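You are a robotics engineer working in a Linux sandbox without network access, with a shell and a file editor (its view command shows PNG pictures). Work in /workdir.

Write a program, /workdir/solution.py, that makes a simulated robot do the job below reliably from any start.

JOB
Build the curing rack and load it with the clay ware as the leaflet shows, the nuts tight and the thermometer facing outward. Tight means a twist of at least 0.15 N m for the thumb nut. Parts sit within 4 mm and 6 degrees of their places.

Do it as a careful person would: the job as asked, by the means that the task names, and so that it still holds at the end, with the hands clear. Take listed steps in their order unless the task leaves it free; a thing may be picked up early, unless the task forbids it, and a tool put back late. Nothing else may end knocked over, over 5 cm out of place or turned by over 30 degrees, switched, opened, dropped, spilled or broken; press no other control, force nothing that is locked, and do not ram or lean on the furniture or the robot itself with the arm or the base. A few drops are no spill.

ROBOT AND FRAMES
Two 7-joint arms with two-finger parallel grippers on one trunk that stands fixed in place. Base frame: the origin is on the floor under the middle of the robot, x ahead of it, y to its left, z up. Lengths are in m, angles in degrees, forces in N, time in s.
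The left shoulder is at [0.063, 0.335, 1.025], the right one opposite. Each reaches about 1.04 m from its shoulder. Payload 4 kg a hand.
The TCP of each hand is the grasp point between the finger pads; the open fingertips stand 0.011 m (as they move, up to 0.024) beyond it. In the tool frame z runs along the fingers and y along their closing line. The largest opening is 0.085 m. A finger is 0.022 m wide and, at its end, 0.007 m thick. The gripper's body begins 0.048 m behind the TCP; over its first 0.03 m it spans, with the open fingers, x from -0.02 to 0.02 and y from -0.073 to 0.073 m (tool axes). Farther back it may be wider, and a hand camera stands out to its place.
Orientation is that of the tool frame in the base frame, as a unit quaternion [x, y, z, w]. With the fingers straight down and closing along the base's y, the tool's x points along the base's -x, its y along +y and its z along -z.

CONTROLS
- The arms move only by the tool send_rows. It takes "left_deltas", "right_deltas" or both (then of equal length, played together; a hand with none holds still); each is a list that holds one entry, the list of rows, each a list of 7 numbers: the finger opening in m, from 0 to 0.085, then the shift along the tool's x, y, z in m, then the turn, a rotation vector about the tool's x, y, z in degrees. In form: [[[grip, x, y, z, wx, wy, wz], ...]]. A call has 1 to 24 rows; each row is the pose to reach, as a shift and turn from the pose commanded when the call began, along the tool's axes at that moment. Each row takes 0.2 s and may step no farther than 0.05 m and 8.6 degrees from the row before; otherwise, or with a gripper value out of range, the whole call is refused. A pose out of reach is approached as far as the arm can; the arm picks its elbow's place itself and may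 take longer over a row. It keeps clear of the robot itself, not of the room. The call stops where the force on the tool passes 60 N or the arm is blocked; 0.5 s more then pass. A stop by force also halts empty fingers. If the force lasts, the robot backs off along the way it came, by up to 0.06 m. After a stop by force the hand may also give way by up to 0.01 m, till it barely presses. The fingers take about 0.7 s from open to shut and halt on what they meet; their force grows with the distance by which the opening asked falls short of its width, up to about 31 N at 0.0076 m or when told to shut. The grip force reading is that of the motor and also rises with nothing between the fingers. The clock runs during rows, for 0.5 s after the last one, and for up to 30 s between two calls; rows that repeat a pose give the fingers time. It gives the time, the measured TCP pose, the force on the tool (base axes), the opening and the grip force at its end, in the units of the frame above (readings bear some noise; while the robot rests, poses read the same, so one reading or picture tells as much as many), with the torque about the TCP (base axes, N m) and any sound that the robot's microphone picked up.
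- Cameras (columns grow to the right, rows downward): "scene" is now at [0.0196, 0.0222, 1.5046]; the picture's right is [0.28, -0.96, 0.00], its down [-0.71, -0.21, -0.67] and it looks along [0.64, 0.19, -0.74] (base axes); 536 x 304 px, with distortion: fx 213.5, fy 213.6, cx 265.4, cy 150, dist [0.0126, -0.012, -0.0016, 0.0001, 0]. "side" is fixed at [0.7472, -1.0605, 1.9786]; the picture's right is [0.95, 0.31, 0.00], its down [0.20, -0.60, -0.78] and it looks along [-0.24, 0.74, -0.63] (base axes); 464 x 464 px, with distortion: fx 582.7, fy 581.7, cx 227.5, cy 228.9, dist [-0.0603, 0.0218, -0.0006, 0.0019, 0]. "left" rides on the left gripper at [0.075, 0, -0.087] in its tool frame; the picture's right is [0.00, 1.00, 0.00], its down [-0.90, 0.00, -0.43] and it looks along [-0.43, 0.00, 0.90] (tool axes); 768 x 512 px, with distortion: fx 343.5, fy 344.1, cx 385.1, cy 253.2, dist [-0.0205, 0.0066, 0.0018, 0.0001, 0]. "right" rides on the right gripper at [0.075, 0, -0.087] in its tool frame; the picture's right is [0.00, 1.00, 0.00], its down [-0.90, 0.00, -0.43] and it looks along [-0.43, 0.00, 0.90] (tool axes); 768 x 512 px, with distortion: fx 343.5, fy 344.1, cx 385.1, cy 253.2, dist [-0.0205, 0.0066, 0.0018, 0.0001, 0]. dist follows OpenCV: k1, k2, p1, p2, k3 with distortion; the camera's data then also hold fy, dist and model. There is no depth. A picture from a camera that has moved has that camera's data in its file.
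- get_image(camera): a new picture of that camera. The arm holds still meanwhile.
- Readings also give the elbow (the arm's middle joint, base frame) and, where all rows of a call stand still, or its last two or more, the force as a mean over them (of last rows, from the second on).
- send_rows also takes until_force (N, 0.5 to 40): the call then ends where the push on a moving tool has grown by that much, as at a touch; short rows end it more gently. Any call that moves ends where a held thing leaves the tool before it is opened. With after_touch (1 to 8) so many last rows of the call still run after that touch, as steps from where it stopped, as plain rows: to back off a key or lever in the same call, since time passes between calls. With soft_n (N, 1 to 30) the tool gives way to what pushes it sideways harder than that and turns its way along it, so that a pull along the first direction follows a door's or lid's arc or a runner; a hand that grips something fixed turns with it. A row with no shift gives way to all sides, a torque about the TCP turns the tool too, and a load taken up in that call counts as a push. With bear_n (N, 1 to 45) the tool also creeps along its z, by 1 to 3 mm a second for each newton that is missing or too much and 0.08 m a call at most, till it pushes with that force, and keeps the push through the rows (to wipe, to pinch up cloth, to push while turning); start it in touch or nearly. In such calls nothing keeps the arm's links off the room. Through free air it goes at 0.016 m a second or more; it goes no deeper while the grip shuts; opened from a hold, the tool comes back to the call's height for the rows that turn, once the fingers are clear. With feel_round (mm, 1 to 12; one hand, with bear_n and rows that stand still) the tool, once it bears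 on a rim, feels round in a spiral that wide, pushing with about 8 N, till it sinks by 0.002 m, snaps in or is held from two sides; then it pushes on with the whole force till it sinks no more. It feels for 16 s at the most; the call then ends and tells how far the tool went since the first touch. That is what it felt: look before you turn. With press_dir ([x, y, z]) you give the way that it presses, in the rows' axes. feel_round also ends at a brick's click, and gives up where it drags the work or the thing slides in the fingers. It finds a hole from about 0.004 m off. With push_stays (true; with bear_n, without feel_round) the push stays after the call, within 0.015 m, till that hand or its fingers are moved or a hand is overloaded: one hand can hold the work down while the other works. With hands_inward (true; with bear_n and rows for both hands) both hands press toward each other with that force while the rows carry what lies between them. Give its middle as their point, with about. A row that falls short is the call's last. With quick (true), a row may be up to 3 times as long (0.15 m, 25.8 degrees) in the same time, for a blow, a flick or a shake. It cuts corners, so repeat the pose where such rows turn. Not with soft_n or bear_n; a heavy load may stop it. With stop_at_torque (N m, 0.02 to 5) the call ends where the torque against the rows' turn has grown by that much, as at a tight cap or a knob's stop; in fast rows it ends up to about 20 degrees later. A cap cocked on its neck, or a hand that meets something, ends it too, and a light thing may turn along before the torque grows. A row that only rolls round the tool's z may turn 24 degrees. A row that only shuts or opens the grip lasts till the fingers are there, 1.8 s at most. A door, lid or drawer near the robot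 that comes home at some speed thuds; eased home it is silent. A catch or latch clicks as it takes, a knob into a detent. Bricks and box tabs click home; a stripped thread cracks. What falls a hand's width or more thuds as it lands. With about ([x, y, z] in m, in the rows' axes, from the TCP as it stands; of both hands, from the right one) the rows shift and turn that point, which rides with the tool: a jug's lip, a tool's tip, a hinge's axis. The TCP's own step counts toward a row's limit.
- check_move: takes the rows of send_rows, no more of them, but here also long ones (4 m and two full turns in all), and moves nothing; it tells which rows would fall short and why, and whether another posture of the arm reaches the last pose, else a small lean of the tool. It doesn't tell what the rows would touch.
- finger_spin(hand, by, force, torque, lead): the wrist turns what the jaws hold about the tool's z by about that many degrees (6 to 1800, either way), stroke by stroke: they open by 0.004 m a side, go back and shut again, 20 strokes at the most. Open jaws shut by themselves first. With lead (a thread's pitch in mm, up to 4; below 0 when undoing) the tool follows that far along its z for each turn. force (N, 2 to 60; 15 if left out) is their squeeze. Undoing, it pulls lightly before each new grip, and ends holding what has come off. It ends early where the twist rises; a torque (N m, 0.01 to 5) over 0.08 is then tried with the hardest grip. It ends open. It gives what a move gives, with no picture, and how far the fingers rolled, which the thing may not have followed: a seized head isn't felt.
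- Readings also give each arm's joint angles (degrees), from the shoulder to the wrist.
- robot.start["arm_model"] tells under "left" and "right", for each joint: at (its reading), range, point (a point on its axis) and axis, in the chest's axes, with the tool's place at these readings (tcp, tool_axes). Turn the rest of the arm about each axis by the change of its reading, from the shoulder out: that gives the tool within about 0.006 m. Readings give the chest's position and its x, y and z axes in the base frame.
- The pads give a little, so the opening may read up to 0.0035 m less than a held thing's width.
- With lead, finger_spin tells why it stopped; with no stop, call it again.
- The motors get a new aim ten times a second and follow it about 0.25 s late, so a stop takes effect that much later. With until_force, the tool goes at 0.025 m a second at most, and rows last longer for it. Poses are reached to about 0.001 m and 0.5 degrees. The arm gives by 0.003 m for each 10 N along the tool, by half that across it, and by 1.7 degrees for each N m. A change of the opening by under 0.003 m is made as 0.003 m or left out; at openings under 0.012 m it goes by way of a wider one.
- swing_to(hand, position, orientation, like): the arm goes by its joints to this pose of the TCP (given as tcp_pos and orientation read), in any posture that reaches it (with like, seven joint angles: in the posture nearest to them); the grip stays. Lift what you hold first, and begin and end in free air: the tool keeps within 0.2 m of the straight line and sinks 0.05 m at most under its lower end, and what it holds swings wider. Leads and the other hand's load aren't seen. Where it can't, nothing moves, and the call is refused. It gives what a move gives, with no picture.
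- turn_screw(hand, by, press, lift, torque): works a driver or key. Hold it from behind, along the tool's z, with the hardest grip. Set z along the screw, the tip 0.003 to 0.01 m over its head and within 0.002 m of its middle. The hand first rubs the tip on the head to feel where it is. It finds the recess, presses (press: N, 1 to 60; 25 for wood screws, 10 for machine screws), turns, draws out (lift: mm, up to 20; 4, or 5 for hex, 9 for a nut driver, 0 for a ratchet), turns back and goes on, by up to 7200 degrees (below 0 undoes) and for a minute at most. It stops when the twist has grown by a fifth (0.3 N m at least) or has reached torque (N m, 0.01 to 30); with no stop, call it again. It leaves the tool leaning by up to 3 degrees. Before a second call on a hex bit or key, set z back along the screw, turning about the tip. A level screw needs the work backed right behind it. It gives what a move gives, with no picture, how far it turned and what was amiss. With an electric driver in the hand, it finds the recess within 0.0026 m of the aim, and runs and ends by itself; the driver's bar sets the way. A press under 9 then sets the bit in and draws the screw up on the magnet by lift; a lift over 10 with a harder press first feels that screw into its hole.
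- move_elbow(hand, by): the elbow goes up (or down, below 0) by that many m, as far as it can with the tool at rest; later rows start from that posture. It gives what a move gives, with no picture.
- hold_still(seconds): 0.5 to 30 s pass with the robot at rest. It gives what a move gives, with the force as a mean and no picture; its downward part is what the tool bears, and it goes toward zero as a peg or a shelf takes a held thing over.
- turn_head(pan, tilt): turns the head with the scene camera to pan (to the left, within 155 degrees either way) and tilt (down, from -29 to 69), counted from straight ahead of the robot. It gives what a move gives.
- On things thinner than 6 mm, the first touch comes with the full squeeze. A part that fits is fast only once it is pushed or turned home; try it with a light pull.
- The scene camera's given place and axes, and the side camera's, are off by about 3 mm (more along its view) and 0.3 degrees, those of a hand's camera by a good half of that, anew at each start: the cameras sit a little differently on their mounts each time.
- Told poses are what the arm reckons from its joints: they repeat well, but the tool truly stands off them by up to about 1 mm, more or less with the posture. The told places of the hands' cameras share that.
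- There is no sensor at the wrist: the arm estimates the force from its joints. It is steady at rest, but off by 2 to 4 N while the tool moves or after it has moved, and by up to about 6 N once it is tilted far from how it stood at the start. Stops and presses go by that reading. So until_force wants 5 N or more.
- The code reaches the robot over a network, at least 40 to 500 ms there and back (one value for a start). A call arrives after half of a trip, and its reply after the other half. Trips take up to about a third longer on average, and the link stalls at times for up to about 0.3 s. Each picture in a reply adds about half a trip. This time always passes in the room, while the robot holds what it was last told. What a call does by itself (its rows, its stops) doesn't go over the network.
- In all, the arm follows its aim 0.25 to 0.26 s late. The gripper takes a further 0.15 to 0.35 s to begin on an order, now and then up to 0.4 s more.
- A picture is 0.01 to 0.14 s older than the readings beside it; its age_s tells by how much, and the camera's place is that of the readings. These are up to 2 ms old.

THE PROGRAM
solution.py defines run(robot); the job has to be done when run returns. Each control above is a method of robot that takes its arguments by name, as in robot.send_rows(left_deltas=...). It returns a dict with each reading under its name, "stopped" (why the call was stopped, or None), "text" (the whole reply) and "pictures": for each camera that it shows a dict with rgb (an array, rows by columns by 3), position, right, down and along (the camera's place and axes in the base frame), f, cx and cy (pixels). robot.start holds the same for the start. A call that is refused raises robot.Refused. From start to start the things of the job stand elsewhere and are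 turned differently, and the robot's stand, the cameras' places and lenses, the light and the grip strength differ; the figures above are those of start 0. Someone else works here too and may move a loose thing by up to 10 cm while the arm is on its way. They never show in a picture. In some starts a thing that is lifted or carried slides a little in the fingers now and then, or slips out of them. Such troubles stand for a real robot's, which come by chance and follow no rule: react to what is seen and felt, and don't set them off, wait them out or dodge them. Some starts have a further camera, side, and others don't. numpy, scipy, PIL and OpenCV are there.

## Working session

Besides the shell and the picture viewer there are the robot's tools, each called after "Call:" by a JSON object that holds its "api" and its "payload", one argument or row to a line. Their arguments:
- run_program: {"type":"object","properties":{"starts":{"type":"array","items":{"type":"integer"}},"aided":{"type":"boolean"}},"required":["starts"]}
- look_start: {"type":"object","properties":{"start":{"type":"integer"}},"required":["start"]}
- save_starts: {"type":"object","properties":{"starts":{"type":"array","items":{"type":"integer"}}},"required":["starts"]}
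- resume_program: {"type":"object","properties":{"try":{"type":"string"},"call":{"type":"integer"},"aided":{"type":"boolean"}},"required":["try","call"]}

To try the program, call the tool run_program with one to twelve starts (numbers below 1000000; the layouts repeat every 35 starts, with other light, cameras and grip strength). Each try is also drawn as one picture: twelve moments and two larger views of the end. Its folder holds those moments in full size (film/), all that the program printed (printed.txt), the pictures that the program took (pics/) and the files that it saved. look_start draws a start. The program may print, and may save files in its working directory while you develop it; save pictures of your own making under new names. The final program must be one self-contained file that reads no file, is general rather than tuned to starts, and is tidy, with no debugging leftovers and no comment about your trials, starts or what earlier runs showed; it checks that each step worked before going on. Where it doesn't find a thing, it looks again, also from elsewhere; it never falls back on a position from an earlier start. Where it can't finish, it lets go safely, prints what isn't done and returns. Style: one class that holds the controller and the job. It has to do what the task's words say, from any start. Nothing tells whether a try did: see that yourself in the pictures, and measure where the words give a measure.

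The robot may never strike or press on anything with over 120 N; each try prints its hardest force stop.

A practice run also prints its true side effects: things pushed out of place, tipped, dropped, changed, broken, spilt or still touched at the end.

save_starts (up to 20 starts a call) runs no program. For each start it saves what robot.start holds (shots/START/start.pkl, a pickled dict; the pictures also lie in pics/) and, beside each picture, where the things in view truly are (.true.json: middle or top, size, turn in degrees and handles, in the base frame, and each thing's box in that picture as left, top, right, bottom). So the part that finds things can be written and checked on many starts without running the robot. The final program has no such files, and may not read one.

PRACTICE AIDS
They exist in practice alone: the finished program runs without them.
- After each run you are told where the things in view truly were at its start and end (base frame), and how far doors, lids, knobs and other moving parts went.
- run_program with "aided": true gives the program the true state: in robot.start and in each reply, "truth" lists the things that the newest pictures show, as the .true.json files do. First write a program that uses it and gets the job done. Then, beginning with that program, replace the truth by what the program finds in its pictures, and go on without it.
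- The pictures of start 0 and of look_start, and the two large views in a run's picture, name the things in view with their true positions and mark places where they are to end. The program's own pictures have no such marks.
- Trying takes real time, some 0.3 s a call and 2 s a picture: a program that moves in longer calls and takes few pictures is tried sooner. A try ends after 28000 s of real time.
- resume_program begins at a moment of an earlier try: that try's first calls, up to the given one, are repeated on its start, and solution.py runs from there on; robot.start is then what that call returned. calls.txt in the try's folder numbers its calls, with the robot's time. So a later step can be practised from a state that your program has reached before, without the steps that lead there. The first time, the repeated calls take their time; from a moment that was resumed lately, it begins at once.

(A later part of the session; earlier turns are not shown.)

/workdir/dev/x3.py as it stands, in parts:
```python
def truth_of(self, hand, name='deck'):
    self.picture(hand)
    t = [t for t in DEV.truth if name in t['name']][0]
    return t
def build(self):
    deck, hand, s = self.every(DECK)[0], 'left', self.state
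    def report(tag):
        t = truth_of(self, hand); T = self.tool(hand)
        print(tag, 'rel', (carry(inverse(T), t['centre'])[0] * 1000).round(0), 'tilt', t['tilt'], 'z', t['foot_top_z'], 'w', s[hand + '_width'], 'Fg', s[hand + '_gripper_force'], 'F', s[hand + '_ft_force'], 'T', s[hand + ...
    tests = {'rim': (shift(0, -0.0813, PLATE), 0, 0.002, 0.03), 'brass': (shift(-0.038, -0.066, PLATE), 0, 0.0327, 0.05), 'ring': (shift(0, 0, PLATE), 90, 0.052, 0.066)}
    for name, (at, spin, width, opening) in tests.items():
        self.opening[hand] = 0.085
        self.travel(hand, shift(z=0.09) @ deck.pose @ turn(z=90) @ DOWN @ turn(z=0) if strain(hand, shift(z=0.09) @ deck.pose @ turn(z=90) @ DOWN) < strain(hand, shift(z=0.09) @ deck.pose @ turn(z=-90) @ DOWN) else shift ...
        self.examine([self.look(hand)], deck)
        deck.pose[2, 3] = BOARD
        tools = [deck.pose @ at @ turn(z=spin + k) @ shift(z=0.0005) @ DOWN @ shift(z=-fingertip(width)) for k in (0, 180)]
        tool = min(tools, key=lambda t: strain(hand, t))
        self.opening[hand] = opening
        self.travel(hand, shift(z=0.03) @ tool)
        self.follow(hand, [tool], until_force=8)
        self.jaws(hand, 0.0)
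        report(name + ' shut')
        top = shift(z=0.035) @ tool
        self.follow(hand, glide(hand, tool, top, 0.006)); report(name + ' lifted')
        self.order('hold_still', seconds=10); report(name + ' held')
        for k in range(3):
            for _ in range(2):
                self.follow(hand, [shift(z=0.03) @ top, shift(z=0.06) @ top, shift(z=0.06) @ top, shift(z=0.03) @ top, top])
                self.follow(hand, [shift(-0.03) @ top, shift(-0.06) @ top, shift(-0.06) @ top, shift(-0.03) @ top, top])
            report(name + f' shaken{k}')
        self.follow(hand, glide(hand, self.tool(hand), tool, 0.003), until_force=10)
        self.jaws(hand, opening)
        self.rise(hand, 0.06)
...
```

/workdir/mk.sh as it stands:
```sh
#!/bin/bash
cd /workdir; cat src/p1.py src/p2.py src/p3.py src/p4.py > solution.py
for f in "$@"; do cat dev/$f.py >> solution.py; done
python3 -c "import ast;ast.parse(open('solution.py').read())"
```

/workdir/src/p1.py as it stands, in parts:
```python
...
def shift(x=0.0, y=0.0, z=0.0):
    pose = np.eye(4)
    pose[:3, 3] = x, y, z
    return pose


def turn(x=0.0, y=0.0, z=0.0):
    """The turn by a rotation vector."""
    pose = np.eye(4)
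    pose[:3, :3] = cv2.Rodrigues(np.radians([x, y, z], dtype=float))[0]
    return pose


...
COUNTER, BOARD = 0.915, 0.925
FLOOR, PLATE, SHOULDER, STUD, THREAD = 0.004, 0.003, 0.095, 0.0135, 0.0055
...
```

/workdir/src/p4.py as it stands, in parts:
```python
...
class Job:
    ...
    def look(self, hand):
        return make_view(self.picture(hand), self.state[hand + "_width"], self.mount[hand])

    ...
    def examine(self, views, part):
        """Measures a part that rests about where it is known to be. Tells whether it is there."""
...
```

Call:
{"api": "resume_program", "payload": {
  "try": "025_start2",
  "call": 179,
  "aided": true
}}

```text
start 2: the program ran to its end; ended at 573 s after 91 calls; force stops 0; side effects: none; picture: runs/026_start2/film.png
truly, at the start (base frame, m): blue oven pan middle [0.514, 0.23, 0.929], turned 92.0 degrees; upper deck middle [0.599, 0.5, 0.941], turned 2.0 degrees; square post middle [0.479, 0.621, 0.979], turned -88.0 degrees; square post middle [0.549, 0.623, 0.979], turned -88.0 degrees; square post middle [0.619, 0.626, 0.979], turned -88.0 degrees; square post middle [0.688, 0.629, 0.979], turned -88.0 degrees; little clay pot middle [0.493, -0.046, 0.951], turned 95.0 degrees; clay beaker middle [0.492, -0.208, 0.951], turned -88.0 degrees; little clay pot middle [0.592, -0.11, 0.955], turned -88.0 degrees; clay beaker middle [0.628, -0.213, 0.951], turned 6.0 degrees; little clay pot middle [0.723, -0.105, 0.955], turned 20.0 degrees; clay beaker middle [0.7, -0.2, 0.951], turned -88.0 degrees; oven thermometer middle [0.729, -0.265, 0.958], turned -88.0 degrees; thumb nut middle [0.485, -0.279, 0.932], turned -88.0 degrees; thumb nut middle [0.543, -0.277, 0.932], turned -88.0 degrees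; thumb nut middle [0.601, -0.275, 0.932], turned -88.0 degrees
truly, at the end (base frame, m): blue oven pan middle [0.514, 0.23, 0.929], turned 92.0 degrees; upper deck middle [0.531, 0.513, 0.941], turned 1.0 degrees; square post middle [0.581, 0.1, 0.973], turned -88.0 degrees; square post middle [0.572, 0.364, 0.973], turned -88.0 degrees; square post middle [0.455, 0.096, 0.973], turned -88.0 degrees; square post middle [0.446, 0.36, 0.973], turned -88.0 degrees; little clay pot middle [0.51, 0.314, 0.949], turned 142.0 degrees; clay beaker middle [0.492, -0.208, 0.951], turned -88.0 degrees; little clay pot middle [0.513, 0.231, 0.949], turned -102.0 degrees; clay beaker middle [0.628, -0.213, 0.951], turned 6.0 degrees; little clay pot middle [0.516, 0.146, 0.949], turned 37.0 degrees; clay beaker middle [0.7, -0.2, 0.951], turned -88.0 degrees; oven thermometer middle [0.729, -0.265, 0.958], turned -88.0 degrees; thumb nut middle [0.485, -0.279, 0.932], turned -88.0 degrees; thumb nut middle [0.543, -0.277, 0.932], turned -88.0 degrees; thumb nut middle [0.601, -0.275, 0.932], turned -88.0 degrees
rim shut rel [ -1. -81.  11.] tilt 0 z [0.925, 0.957] w 0.0027 Fg 21.8 F [0.0, -2.2, 1.1] T [0.33, 0.01, 0.11] t 390
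rim lifted rel [ -1. -81.  29.] tilt 12 z [0.925, 0.991] w 0.0051 Fg 24.5 F [0.4, -1.6, -4.3] T [-0.09, 0.16, 0.03] t 393
rim held rel [ -1. -81.  29.] tilt 12 z [0.925, 0.991] w 0.0051 Fg 24.9 F [0.2, -1.4, -4.1] T [-0.12, 0.13, 0.02] t 404
rim shaken0 rel [ -1. -80.  32.] tilt 10 z [0.925, 0.984] w 0.0035 Fg 22.3 F [1.0, -0.4, -2.8] T [-0.1, 0.36, 0.06] t 414
rim shaken1 rel [-37. -80.  47.] tilt 0 z [0.925, 0.957] w 0.0 Fg 21.1 F [0.5, -0.1, 1.3] T [-0.12, 0.08, -0.03] t 423
rim shaken2 rel [-36. -80.  47.] tilt 0 z [0.925, 0.957] w 0.0 Fg 21.1 F [1.0, -0.3, -0.3] T [-0.09, 0.13, 0.09] t 432
brass shut rel [  1. -81.  11.] tilt 0 z [0.925, 0.957] w 0.0027 Fg 21.8 F [0.7, -3.4, 1.1] T [0.26, -0.37, -0.09] t 455
brass lifted rel [  0. -80.  29.] tilt 12 z [0.925, 0.992] w 0.0055 Fg 24.8 F [0.7, -0.3, -4.5] T [-0.33, 0.14, 0.04] t 457
brass held rel [  0. -80.  29.] tilt 12 z [0.925, 0.992] w 0.0055 Fg 24.9 F [0.7, -0.4, -4.5] T [-0.32, 0.14, 0.04] t 469
brass shaken0 rel [ -0. -80.  31.] tilt 10 z [0.925, 0.986] w 0.0039 Fg 22.3 F [0.0, -1.8, -3.6] T [-0.05, 0.31, 0.01] t 478
brass shaken1 rel [ 37. -81.  47.] tilt 0 z [0.925, 0.957] w 0.0 Fg 18.7 F [0.2, -0.9, -0.7] T [0.01, 0.04, 0.06] t 486
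brass shaken2 rel [-23. -82.  46.] tilt 0 z [0.925, 0.957] w 0.0 Fg 18.8 F [-0.2, -1.4, 0.4] T [0.05, -0.05, -0.22] t 495
ring shut rel [ 15. -68.  15.] tilt 0 z [0.925, 0.957] w 0.0 Fg 16.2 F [-1.9, -1.3, 11.3] T [0.08, 0.15, 0.02] t 514
ring lifted rel [ 16. -68.  28.] tilt 0 z [0.925, 0.957] w 0.0 Fg 21.1 F [0.3, -1.5, 0.0] T [0.28, 0.14, -0.04] t 516
ring held rel [ 16. -68.  28.] tilt 0 z [0.925, 0.957] w 0.0 Fg 20.7 F [0.6, -1.4, 0.1] T [0.27, 0.17, -0.03] t 528
ring shaken0 rel [ 16. -69.  43.] tilt 0 z [0.925, 0.957] w 0.0 Fg 21.0 F [0.6, -1.0, 1.5] T [0.02, 0.05, 0.04] t 537
ring shaken1 rel [ 16. -68.  43.] tilt 0 z [0.925, 0.957] w 0.0 Fg 20.7 F [-0.5, -0.9, 1.0] T [-0.06, -0.16, -0.03] t 546
ring shaken2 rel [ 16. -68.  44.] tilt 0 z [0.925, 0.957] w 0.0 Fg 21.1 F [0.1, -1.5, 0.5] T [-0.02, 0.05, -0.02] t 554
end 573.2 pics 21 cpu 3
```

```bash
cd /workdir; python3 - <<'EOF'
s=open('dev/x3.py').read()
s=s.replace("tests = {'rim': (shift(0, -0.0813, PLATE), 0, 0.002, 0.03), 'brass': (shift(-0.038, -0.066, PLATE), 0, 0.0327, 0.05), 'ring': (shift(0, 0, PLATE), 90, 0.052, 0.066)}",
"tests = {'brass': (shift(-0.038, -0.066, PLATE), 0, 0.0327, 0.05), 'ring': (shift(0, 0, PLATE), 90, 0.052, 0.066), 'ring2': (shift(0, 0, PLATE), 0, 0.052, 0.066)}")
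s=s.replace("""        self.examine([self.look(hand)], deck)
""","""        t = truth_of(self, hand); deck.pose = shift(*t['centre'][:2], BOARD) @ turn(z=t['yaw'])
        self.examine([self.look(hand)], deck)
""")
s=s.replace("shift(-0.03) @ top, shift(-0.06) @ top, shift(-0.06) @ top, shift(-0.03) @ top, top","shift(-0.03) @ top, shift(-0.03) @ top, top")
open('dev/x3.py','w').write(s)
EOF
python3 dev/mkres.py 025_start2 s0179 x3
```

```text
resume at call 179
```

Call:
{"api": "resume_program", "payload": {
  "try": "025_start2",
  "call": 179,
  "aided": true
}}

```text
start 2: the program ran to its end; ended at 559 s after 92 calls; force stops 0; side effects: none; picture: runs/027_start2/film.png
truly, at the start (base frame, m): blue oven pan middle [0.514, 0.23, 0.929], turned 92.0 degrees; upper deck middle [0.599, 0.5, 0.941], turned 2.0 degrees; square post middle [0.479, 0.621, 0.979], turned -88.0 degrees; square post middle [0.549, 0.623, 0.979], turned -88.0 degrees; square post middle [0.619, 0.626, 0.979], turned -88.0 degrees; square post middle [0.688, 0.629, 0.979], turned -88.0 degrees; little clay pot middle [0.493, -0.046, 0.951], turned 95.0 degrees; clay beaker middle [0.492, -0.208, 0.951], turned -88.0 degrees; little clay pot middle [0.592, -0.11, 0.955], turned -88.0 degrees; clay beaker middle [0.628, -0.213, 0.951], turned 6.0 degrees; little clay pot middle [0.723, -0.105, 0.955], turned 20.0 degrees; clay beaker middle [0.7, -0.2, 0.951], turned -88.0 degrees; oven thermometer middle [0.729, -0.265, 0.958], turned -88.0 degrees; thumb nut middle [0.485, -0.279, 0.932], turned -88.0 degrees; thumb nut middle [0.543, -0.277, 0.932], turned -88.0 degrees; thumb nut middle [0.601, -0.275, 0.932], turned -88.0 degrees
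truly, at the end (base frame, m): blue oven pan middle [0.514, 0.23, 0.929], turned 92.0 degrees; upper deck middle [0.556, 0.501, 0.941], turned 3.0 degrees; square post middle [0.581, 0.1, 0.973], turned -88.0 degrees; square post middle [0.572, 0.364, 0.973], turned -87.0 degrees; square post middle [0.455, 0.096, 0.973], turned -88.0 degrees; square post middle [0.446, 0.36, 0.973], turned -88.0 degrees; little clay pot middle [0.51, 0.314, 0.949], turned 142.0 degrees; clay beaker middle [0.492, -0.208, 0.951], turned -88.0 degrees; little clay pot middle [0.513, 0.231, 0.949], turned -102.0 degrees; clay beaker middle [0.628, -0.213, 0.951], turned 6.0 degrees; little clay pot middle [0.516, 0.146, 0.949], turned 37.0 degrees; clay beaker middle [0.7, -0.2, 0.951], turned -88.0 degrees; oven thermometer middle [0.729, -0.265, 0.958], turned -88.0 degrees; thumb nut middle [0.485, -0.279, 0.932], turned -88.0 degrees; thumb nut middle [0.543, -0.277, 0.932], turned -88.0 degrees; thumb nut middle [0.601, -0.275, 0.932], turned -88.0 degrees
brass shut rel [ 37. -66.  11.] tilt 0 z [0.925, 0.957] w 0.0328 Fg 25.9 F [1.0, -2.5, -0.3] T [-0.01, -0.09, -0.12] t 391
brass lifted rel [ 37. -67.  13.] tilt 1 z [0.954, 0.994] w 0.0328 Fg 26.1 F [0.2, -1.1, -5.2] T [-0.17, 0.23, 0.06] t 393
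brass held rel [ 37. -67.  12.] tilt 1 z [0.954, 0.994] w 0.0328 Fg 25.9 F [0.1, -1.2, -5.1] T [-0.18, 0.19, 0.08] t 405
brass shaken0 rel [ 36. -67.  14.] tilt 2 z [0.952, 0.994] w 0.0328 Fg 25.2 F [-0.5, 0.1, -4.6] T [-0.5, 0.2, -0.03] t 413
brass shaken1 rel [ 37. -66.  13.] tilt 2 z [0.953, 0.995] w 0.0328 Fg 26.2 F [0.2, -2.6, -4.6] T [-0.02, 0.14, 0.1] t 421
brass shaken2 rel [ 37. -66.  13.] tilt 2 z [0.951, 0.995] w 0.0328 Fg 26.0 F [-0.4, -2.2, -4.1] T [-0.22, 0.04, -0.05] t 429
ring shut rel [ 0. -1.  8.] tilt 0 z [0.925, 0.957] w 0.0519 Fg 26.0 F [1.7, -0.7, 0.3] T [0.1, 0.0, 0.0] t 449
ring lifted rel [0. 0. 8.] tilt 1 z [0.958, 0.993] w 0.0519 Fg 25.6 F [-1.5, -0.2, -3.9] T [-0.07, -0.19, -0.05] t 452
ring held rel [0. 0. 8.] tilt 0 z [0.958, 0.993] w 0.0519 Fg 25.6 F [-1.3, -0.2, -3.9] T [-0.07, -0.17, -0.03] t 463
ring shaken0 rel [  2. -36.  43.] tilt 0 z [0.925, 0.957] w 0.0 Fg 20.3 F [0.5, -1.5, 1.3] T [0.14, 0.13, 0.05] t 471
ring shaken1 rel [  3. -36.  43.] tilt 0 z [0.925, 0.957] w 0.0 Fg 19.8 F [-0.3, -0.9, 0.8] T [0.02, -0.03, -0.04] t 479
ring shaken2 rel [  2. -36.  43.] tilt 0 z [0.925, 0.957] w 0.0 Fg 19.6 F [0.2, -0.9, 0.1] T [0.15, 0.15, -0.03] t 487
ring2 shut rel [-0.  0.  9.] tilt 0 z [0.925, 0.957] w 0.0519 Fg 25.6 F [0.6, -2.0, 0.9] T [0.53, -0.03, 0.3] t 508
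ring2 lifted rel [-0. -0.  8.] tilt 1 z [0.956, 0.993] w 0.0519 Fg 25.4 F [-0.9, -1.0, -5.9] T [0.04, -0.05, -0.03] t 510
ring2 held rel [-0. -0.  8.] tilt 1 z [0.956, 0.993] w 0.0519 Fg 25.8 F [-0.8, -1.1, -6.1] T [0.08, -0.04, -0.03] t 522
ring2 shaken0 rel [-1. -1.  9.] tilt 0 z [0.958, 0.993] w 0.0519 Fg 25.9 F [-0.3, -1.7, -4.2] T [0.19, -0.07, -0.12] t 530
ring2 shaken1 rel [-1. -1.  8.] tilt 1 z [0.957, 0.995] w 0.0519 Fg 25.7 F [0.6, -0.6, -5.2] T [-0.01, 0.17, 0.14] t 538
ring2 shaken2 rel [-0. -1.  9.] tilt 0 z [0.959, 0.993] w 0.0519 Fg 25.8 F [-0.9, -1.8, -4.1] T [0.17, -0.16, 0.23] t 546
end 558.7 pics 24 cpu 3
```

```bash
cd /workdir; ls; wc -l src/*.py; cat mk.sh; cat src/p1.py
```

```text
dev
mk.sh
pics
runs
shots
solution.py
src
src_v1
src_v2
src_v3
start0
  262 src/p1.py
  401 src/p2.py
  192 src/p3.py
  660 src/p4.py
 1515 total
#!/bin/bash
cd /workdir; cat src/p1.py src/p2.py src/p3.py src/p4.py > solution.py
for f in "$@"; do cat dev/$f.py >> solution.py; done
python3 -c "import ast;ast.parse(open('solution.py').read())"
"""Builds the curing rack, loads the clay ware and fits the thermometer.

Every part is described once, by convex solids and drawn edges. That description
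serves to find the part in the hand cameras' pictures, to measure it there, and to
keep the hands clear of it. Poses are 4 x 4 matrices, lengths metres, angles degrees.
A part's own frame has its origin in the middle of its foot and z upward.
"""
import itertools
from contextlib import suppress
from functools import lru_cache
from types import SimpleNamespace as Record

import cv2
import numpy as np
from scipy.optimize import least_squares
from scipy.spatial import ConvexHull
from scipy.spatial.transform import Rotation

# ---------------------------------------------------------------------- poses


def shift(x=0.0, y=0.0, z=0.0):
    pose = np.eye(4)
    pose[:3, 3] = x, y, z
    return pose


def turn(x=0.0, y=0.0, z=0.0):
    """The turn by a rotation vector."""
    pose = np.eye(4)
    pose[:3, :3] = cv2.Rodrigues(np.radians([x, y, z], dtype=float))[0]
    return pose


def inverse(pose):
    return np.linalg.inv(pose)


def carry(pose, points):
    """Points of a frame in its parent frame; pose may be a stack of poses."""
    return np.asarray(points) @ np.swapaxes(pose[..., :3, :3], -1, -2) + pose[..., None, :3, 3]


def rotation_vector(pose):
    return Rotation.from_matrix(pose[:3, :3]).as_rotvec(degrees=True)


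def norm(vectors):
    return np.linalg.norm(vectors, axis=-1)


def angle_between(a, b):
    return np.degrees(np.arccos(np.clip(a @ b / (norm(a) * norm(b)), -1, 1)))


def heading(pose):
    return np.degrees(np.arctan2(pose[1, 0], pose[0, 0]))


UP = np.array([0.0, 0.0, 1.0])
DOWN = turn(y=180)

# --------------------------------------------------------------------- shapes


def solid(points, skin=None, edges=(), tint=None):
    """A convex solid. skin holds dense surface points where it is curved."""
    points = np.asarray(points, float)
    planes = np.unique(ConvexHull(points).equations.round(6), axis=0)
    middle = (points.min(0) + points.max(0)) / 2
    return Record(points=points, planes=planes, skin=skin, edges=list(edges), tint=tint,
                  middle=middle, radius=norm(points - middle).max())


def line(a, b, spacing=0.012):
    """Sample points along a straight edge, each with the edge's direction."""
    a, b = np.asarray(a, float), np.asarray(b, float)
    count = int(np.clip(round(2 + norm(b - a) / spacing), 2, 24)) if norm(b - a) > 0.006 else 0
    along = ((np.arange(count) + 1) / (count + 1))[:, None]
    return np.hstack([a + along * (b - a), np.tile((b - a) / norm(b - a), (count, 1))])


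def circle(radius, pose, count=24):
    a = (np.arange(count) + 0.5) * 2 * np.pi / count
    rim, along = np.c_[np.cos(a), np.sin(a), 0 * a], np.c_[-np.sin(a), np.cos(a), 0 * a]
    return np.hstack([carry(pose, radius * rim), along @ pose[:3, :3].T])


def rectangle(length, width, pose, spacing=0.012):
    corners = carry(pose, np.array([[1, 1, 0], [-1, 1, 0], [-1, -1, 0], [1, -1, 0]]) * [length / 2, width / 2, 0])
    return np.vstack([line(corners[i - 1], corners[i], spacing) for i in range(4)])


def box(length, width, height, pose, tint=None):
    """A box that stands on the origin of pose."""
    corners = carry(pose, list(itertools.product((-length / 2, length / 2), (-width / 2, width / 2), (0, height))))
    edges = [rectangle(length, width, pose @ shift(z=height))]
    if height > 0.006:
        edges += [rectangle(length, width, pose)] + [line(corners[i], corners[i + 1]) for i in range(0, 8, 2)]
    return solid(corners, edges=edges, tint=tint)


def lathe(heights, radii, pose=np.eye(4), tint=None):
    """A body of revolution about the z axis of pose."""
    def rings(count):
        return np.vstack([circle(r, pose @ shift(z=z), count)[:, :3] for z, r in zip(heights, radii)])
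    return solid(rings(12), skin=rings(60), tint=tint)


def ring(inner, outer, height, pose):
    wall = lathe((0, height), (outer, outer), pose)
    return solid(wall.points, edges=[circle(r, pose @ shift(z=height)) for r in (inner, outer)])


def socket(inner, outer, height, pose, tint=None):
    tube = box(outer, outer, height, pose, tint)
    tube.edges.append(rectangle(inner, inner, pose @ shift(z=height)))
    return tube


def kind(name, solids, marks=(), symmetry=1, lying=(), holder=None, **more):
    """A kind of part. symmetry counts its like positions about z; lying lists its fallen poses."""
    points = np.vstack([s.points for s in solids])
    middle = (points.min(0) + points.max(0)) / 2
    return Record(name=name, solids=solids, points=points, middle=middle, radius=norm(points - middle).max(),
                  planes=np.vstack([s.planes for s in solids]),
                  first_points=np.cumsum([0] + [len(s.points) for s in solids[:-1]]),
                  first_planes=np.cumsum([0] + [len(s.planes) for s in solids[:-1]]),
                  edges=np.vstack([np.zeros((0, 6))] + [e for s in solids for e in s.edges] + list(marks)),
                  symmetry=symmetry, spins=[turn(z=360 * i / symmetry) for i in range(symmetry)],
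                  lying=[shift(z=-carry(pose, points)[:, 2].min()) @ pose for pose in lying],
                  holder=holder, **more)


# ---------------------------------------------------------------------- parts

COUNTER, BOARD = 0.915, 0.925
FLOOR, PLATE, SHOULDER, STUD, THREAD = 0.004, 0.003, 0.095, 0.0135, 0.0055
CORNERS = [(x, y) for x in (-0.132, 0.132) for y in (-0.063, 0.063)]
RINGS = (-0.084, 0.0, 0.084)
BRASS_SOCKET = shift(-0.042, -0.0579, PLATE)
ROUND = 24
DIAL = shift(z=0.045) @ turn(x=90)
PITCHES = (-90, *range(-40, 41, 10), 90)


def fingertip(opening):
    """How far the fingertips stand beyond the TCP."""
    return np.sqrt(0.0575 ** 2 - (opening / 2 - 0.0055) ** 2) - 0.033


def handling(width, opening, height, depth, pitches, entry, play, hover, spins=(0,), rolls=(0,), spare=0.002):
    """How a part is gripped: across width, at height, depth behind the fingertips, these keeping spare over its foot.

    The hand looks at it from hover above the grip. It first meets its seat entry above its final height, and
    has to be brought there to within play."""
    grips = [shift(z=height) @ turn(z=spin) @ turn(x=roll) @ turn(y=pitch) @ DOWN @ shift(z=depth - fingertip(width))
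             for spin in spins for roll in rolls for pitch in pitches]
    return dict(width=width, opening=opening, grips=grips, entry=entry, play=play, hover=hover, spare=spare)


POST_HOLDER = kind("holder", [socket(0.0152, 0.0232, 0.02, np.eye(4))])
STEM_HOLDER = kind("holder", [socket(0.0112, 0.0192, 0.014, np.eye(4))])
PAN = kind(
    "pan",
    [box(0.3, 0.165, FLOOR, np.eye(4), "blue")]
    + [socket(0.0145, 0.0207, 0.0235, shift(x, y, FLOOR)) for x, y in CORNERS]
    + [ring(0.0282, 0.032, 0.005, shift(x, 0, FLOOR)) for x in RINGS]
    + [solid(box(0.3, 0.002, 0.0134, shift(y=y)).points) for y in (-0.0815, 0.0815)]
    + [solid(box(0.002, 0.165, 0.0134, shift(x=x)).points) for x in (-0.149, 0.149)],
    [rectangle(0.3 - wall, 0.165 - wall, shift(z=0.0134)) for wall in (0, 0.006)], symmetry=2)
POT = kind(
    "pot",
    [lathe((0, .006, .015, .025, .033, .0575, .0605), (.0228, .0267, .0311, .0352, .0348, .0289, .0266), tint="dark")],
    symmetry=ROUND, lying=[turn(y=95), turn(y=180)],
    **handling(0.071, 0.085, 0.028, 0.012, PITCHES, entry=0.005, play=0.0015, hover=0.06))
BEAKER = kind(
    "beaker",
    [lathe((0, .006, .015, .025, .035, .045, .0515), (.0176, .0202, .0234, .0254, .0263, .0266, .0257), tint="dark")],
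    symmetry=ROUND, lying=[turn(y=85), turn(y=180)],
    **handling(0.0525, 0.07, 0.04, 0.016, PITCHES, entry=0.005, play=0.0015, hover=0.055))
POST = kind(
    "post",
    [box(0.0138, 0.0138, SHOULDER, np.eye(4)),
     lathe((0, STUD - .003, STUD - .001, STUD), (.0029, .0029, .0022, .0005), shift(z=SHOULDER)),
     solid(box(0.013, 0.013, 0.002, shift(z=SHOULDER - 0.002)).points, tint="steel")],
    [rectangle(0.0138, 0.0138, np.eye(4), 0.002)],
    symmetry=4, lying=[turn(y=90)], holder=POST_HOLDER,
    **handling(0.014, 0.04, 0.06, 0.012, PITCHES, entry=0.024, play=0.0005, hover=0.075))
DECK = kind(
    "deck",
    [box(0.3003, 0.165, PLATE, np.eye(4)), socket(0.0106, 0.0166, 0.0156, BRASS_SOCKET, "brass")]
    + [ring(0.0224, 0.026, 0.005, shift(x, 0, PLATE)) for x in RINGS]
    + [box(0.17, 0.002, 0.0146, shift(0, y, PLATE)) for y in (-0.0813, 0.0813)]
    + [box(0.003, 0.0435, 0.0288, shift(x, 0, PLATE)) for x in (-0.1485, 0.1485)],
    [circle(0.0044, shift(x, y, PLATE), 12) for x, y in CORNERS]
    + [circle(0.0038, shift(x, y, PLATE), 10) for x in (-0.042, 0.042) for y in (0.022, 0.05)],
    **handling(0.052, 0.066, PLATE, 0, (0,), entry=STUD, play=0.0007, hover=0.06, spins=(90, -90), spare=PLATE + 0.0003))
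NUT = kind(
    "nut",
    [lathe((0.004, 0.0149), (0.0126, 0.0126), tint="brass"), solid(lathe((0, 0.004), (0.007, 0.007)).points)],
    [circle(0.0126, shift(z=0.0149)), circle(0.0032, shift(z=0.0149), 12)],
    symmetry=ROUND, lying=[turn(y=90), turn(y=180)],
    **handling(0.0256, 0.038, 0.009, 0.006, (0, 15, -15, 25, -25), entry=0.0045, play=0.0007, hover=0.055, spare=0.003))
THERMOMETER = kind(
    "thermometer",
    [lathe((-0.007, 0.007), (0.0217, 0.0217), DIAL, "steel"), box(0.01, 0.01, 0.024, np.eye(4))],
    [circle(r, DIAL @ shift(z=z)) for r, z in ((0.0217, 0.007), (0.0217, -0.007), (0.0195, 0.007))],
    lying=[turn(x=90), turn(x=-90)], holder=STEM_HOLDER,
    **handling(0.044, 0.06, 0.045, 0.012, PITCHES, entry=0.0156, play=0.0005, hover=0.055, spins=(90, -90), rolls=(0, 20, -20)))
SHEET = shift(z=0.002) @ turn(y=-60) @ shift(x=0.15)
LEAFLET = kind(
    "leaflet",
    [solid(list(itertools.product((0, 0.2), (-0.21, 0.21), (0,))) + [(0.15, y, 0.26) for y in (-0.21, 0.21)])],
    [rectangle(0.3, 0.42, SHEET)])


def thing(kind_of, pose, base=None):
    """A part at a pose; base is the part that it is fitted into."""
    return Record(kind=kind_of, pose=pose, base=base)


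def moved(parts, motion):
    return [thing(part.kind, motion @ part.pose) for part in parts]


def middle_of(part):
    return carry(part.pose, part.kind.middle)[0]


def is_fallen(part):
    return part.pose[2, 2] < 0.8


# ----------------------------------------------------------------------- hand

CAMERA = shift(0.075, 0, -0.0872) @ turn(y=-25.512) @ turn(z=90)


@lru_cache(maxsize=None)
def hand_kind(millimetres):
    """The fingers and the palm at an opening, in the tool frame."""
    y, z = millimetres / 2000, fingertip(millimetres / 1000)
    sections = [(0.011, [(y, z), (y + .0068, z), (y + .0135, z - .018), (y + .0135, z - .0375), (y, z - .0375)]),
                (0.0135, [(y + .002, z - .04), (y + .0135, z - .025), (y + .032, z - .049), (y + .026, z - .058)]),
                (0.0195, [(y + .002, z - .042), (y + .011, z - .039), (y + .03, z - .052), (.066, -.09), (.006, -.078)])]
    solids = [solid([(x, side * b, c) for x in (-half, half) for b, c in section])
              for half, section in sections for side in (-1, 1)]
    solids.append(solid(box(0.04, 0.06, 0.03, shift(z=-0.083)).points))
    return kind("hand", solids)


WRIST = kind("wrist", [lathe((-.33, -.15, -.11, -.085), (.05, .047, .04, .036)),
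                       box(0.03, 0.05, 0.06, shift(-0.055, 0, -0.16)), box(0.06, 0.05, 0.09, shift(0.078, 0, -0.17))])
FINGER_EDGES = [  # of one open finger, in mm, with the darker side always the same; and their sample counts
    ((10.5, -48.42, 8.62), (10.49, -41.86, 8.52), 3), ((6.85, -42.48, 11.41), (-5.52, -42.43, 11.34), 4),
    ((-11.22, -42.65, 6.84), (-11.43, -42.75, -24.49), 8), ((10.65, -44.2, -24.6), (10.45, -44.33, 6.98), 8),
    ((10.64, -49.29, 0.62), (10.66, -49.16, 7.67), 3), ((10.38, -48.7, -25.36), (10.45, -44.31, -25.25), 3),
    ((11.79, -33.41, -43.1), (11.8, -24.2, -53.85), 8), ((17.06, -13.19, -51.99), (17.09, -7.06, -52.01), 5),
    ((18.3, -6.22, -52.91), (15.72, -0.6, -52.94), 4)]
```

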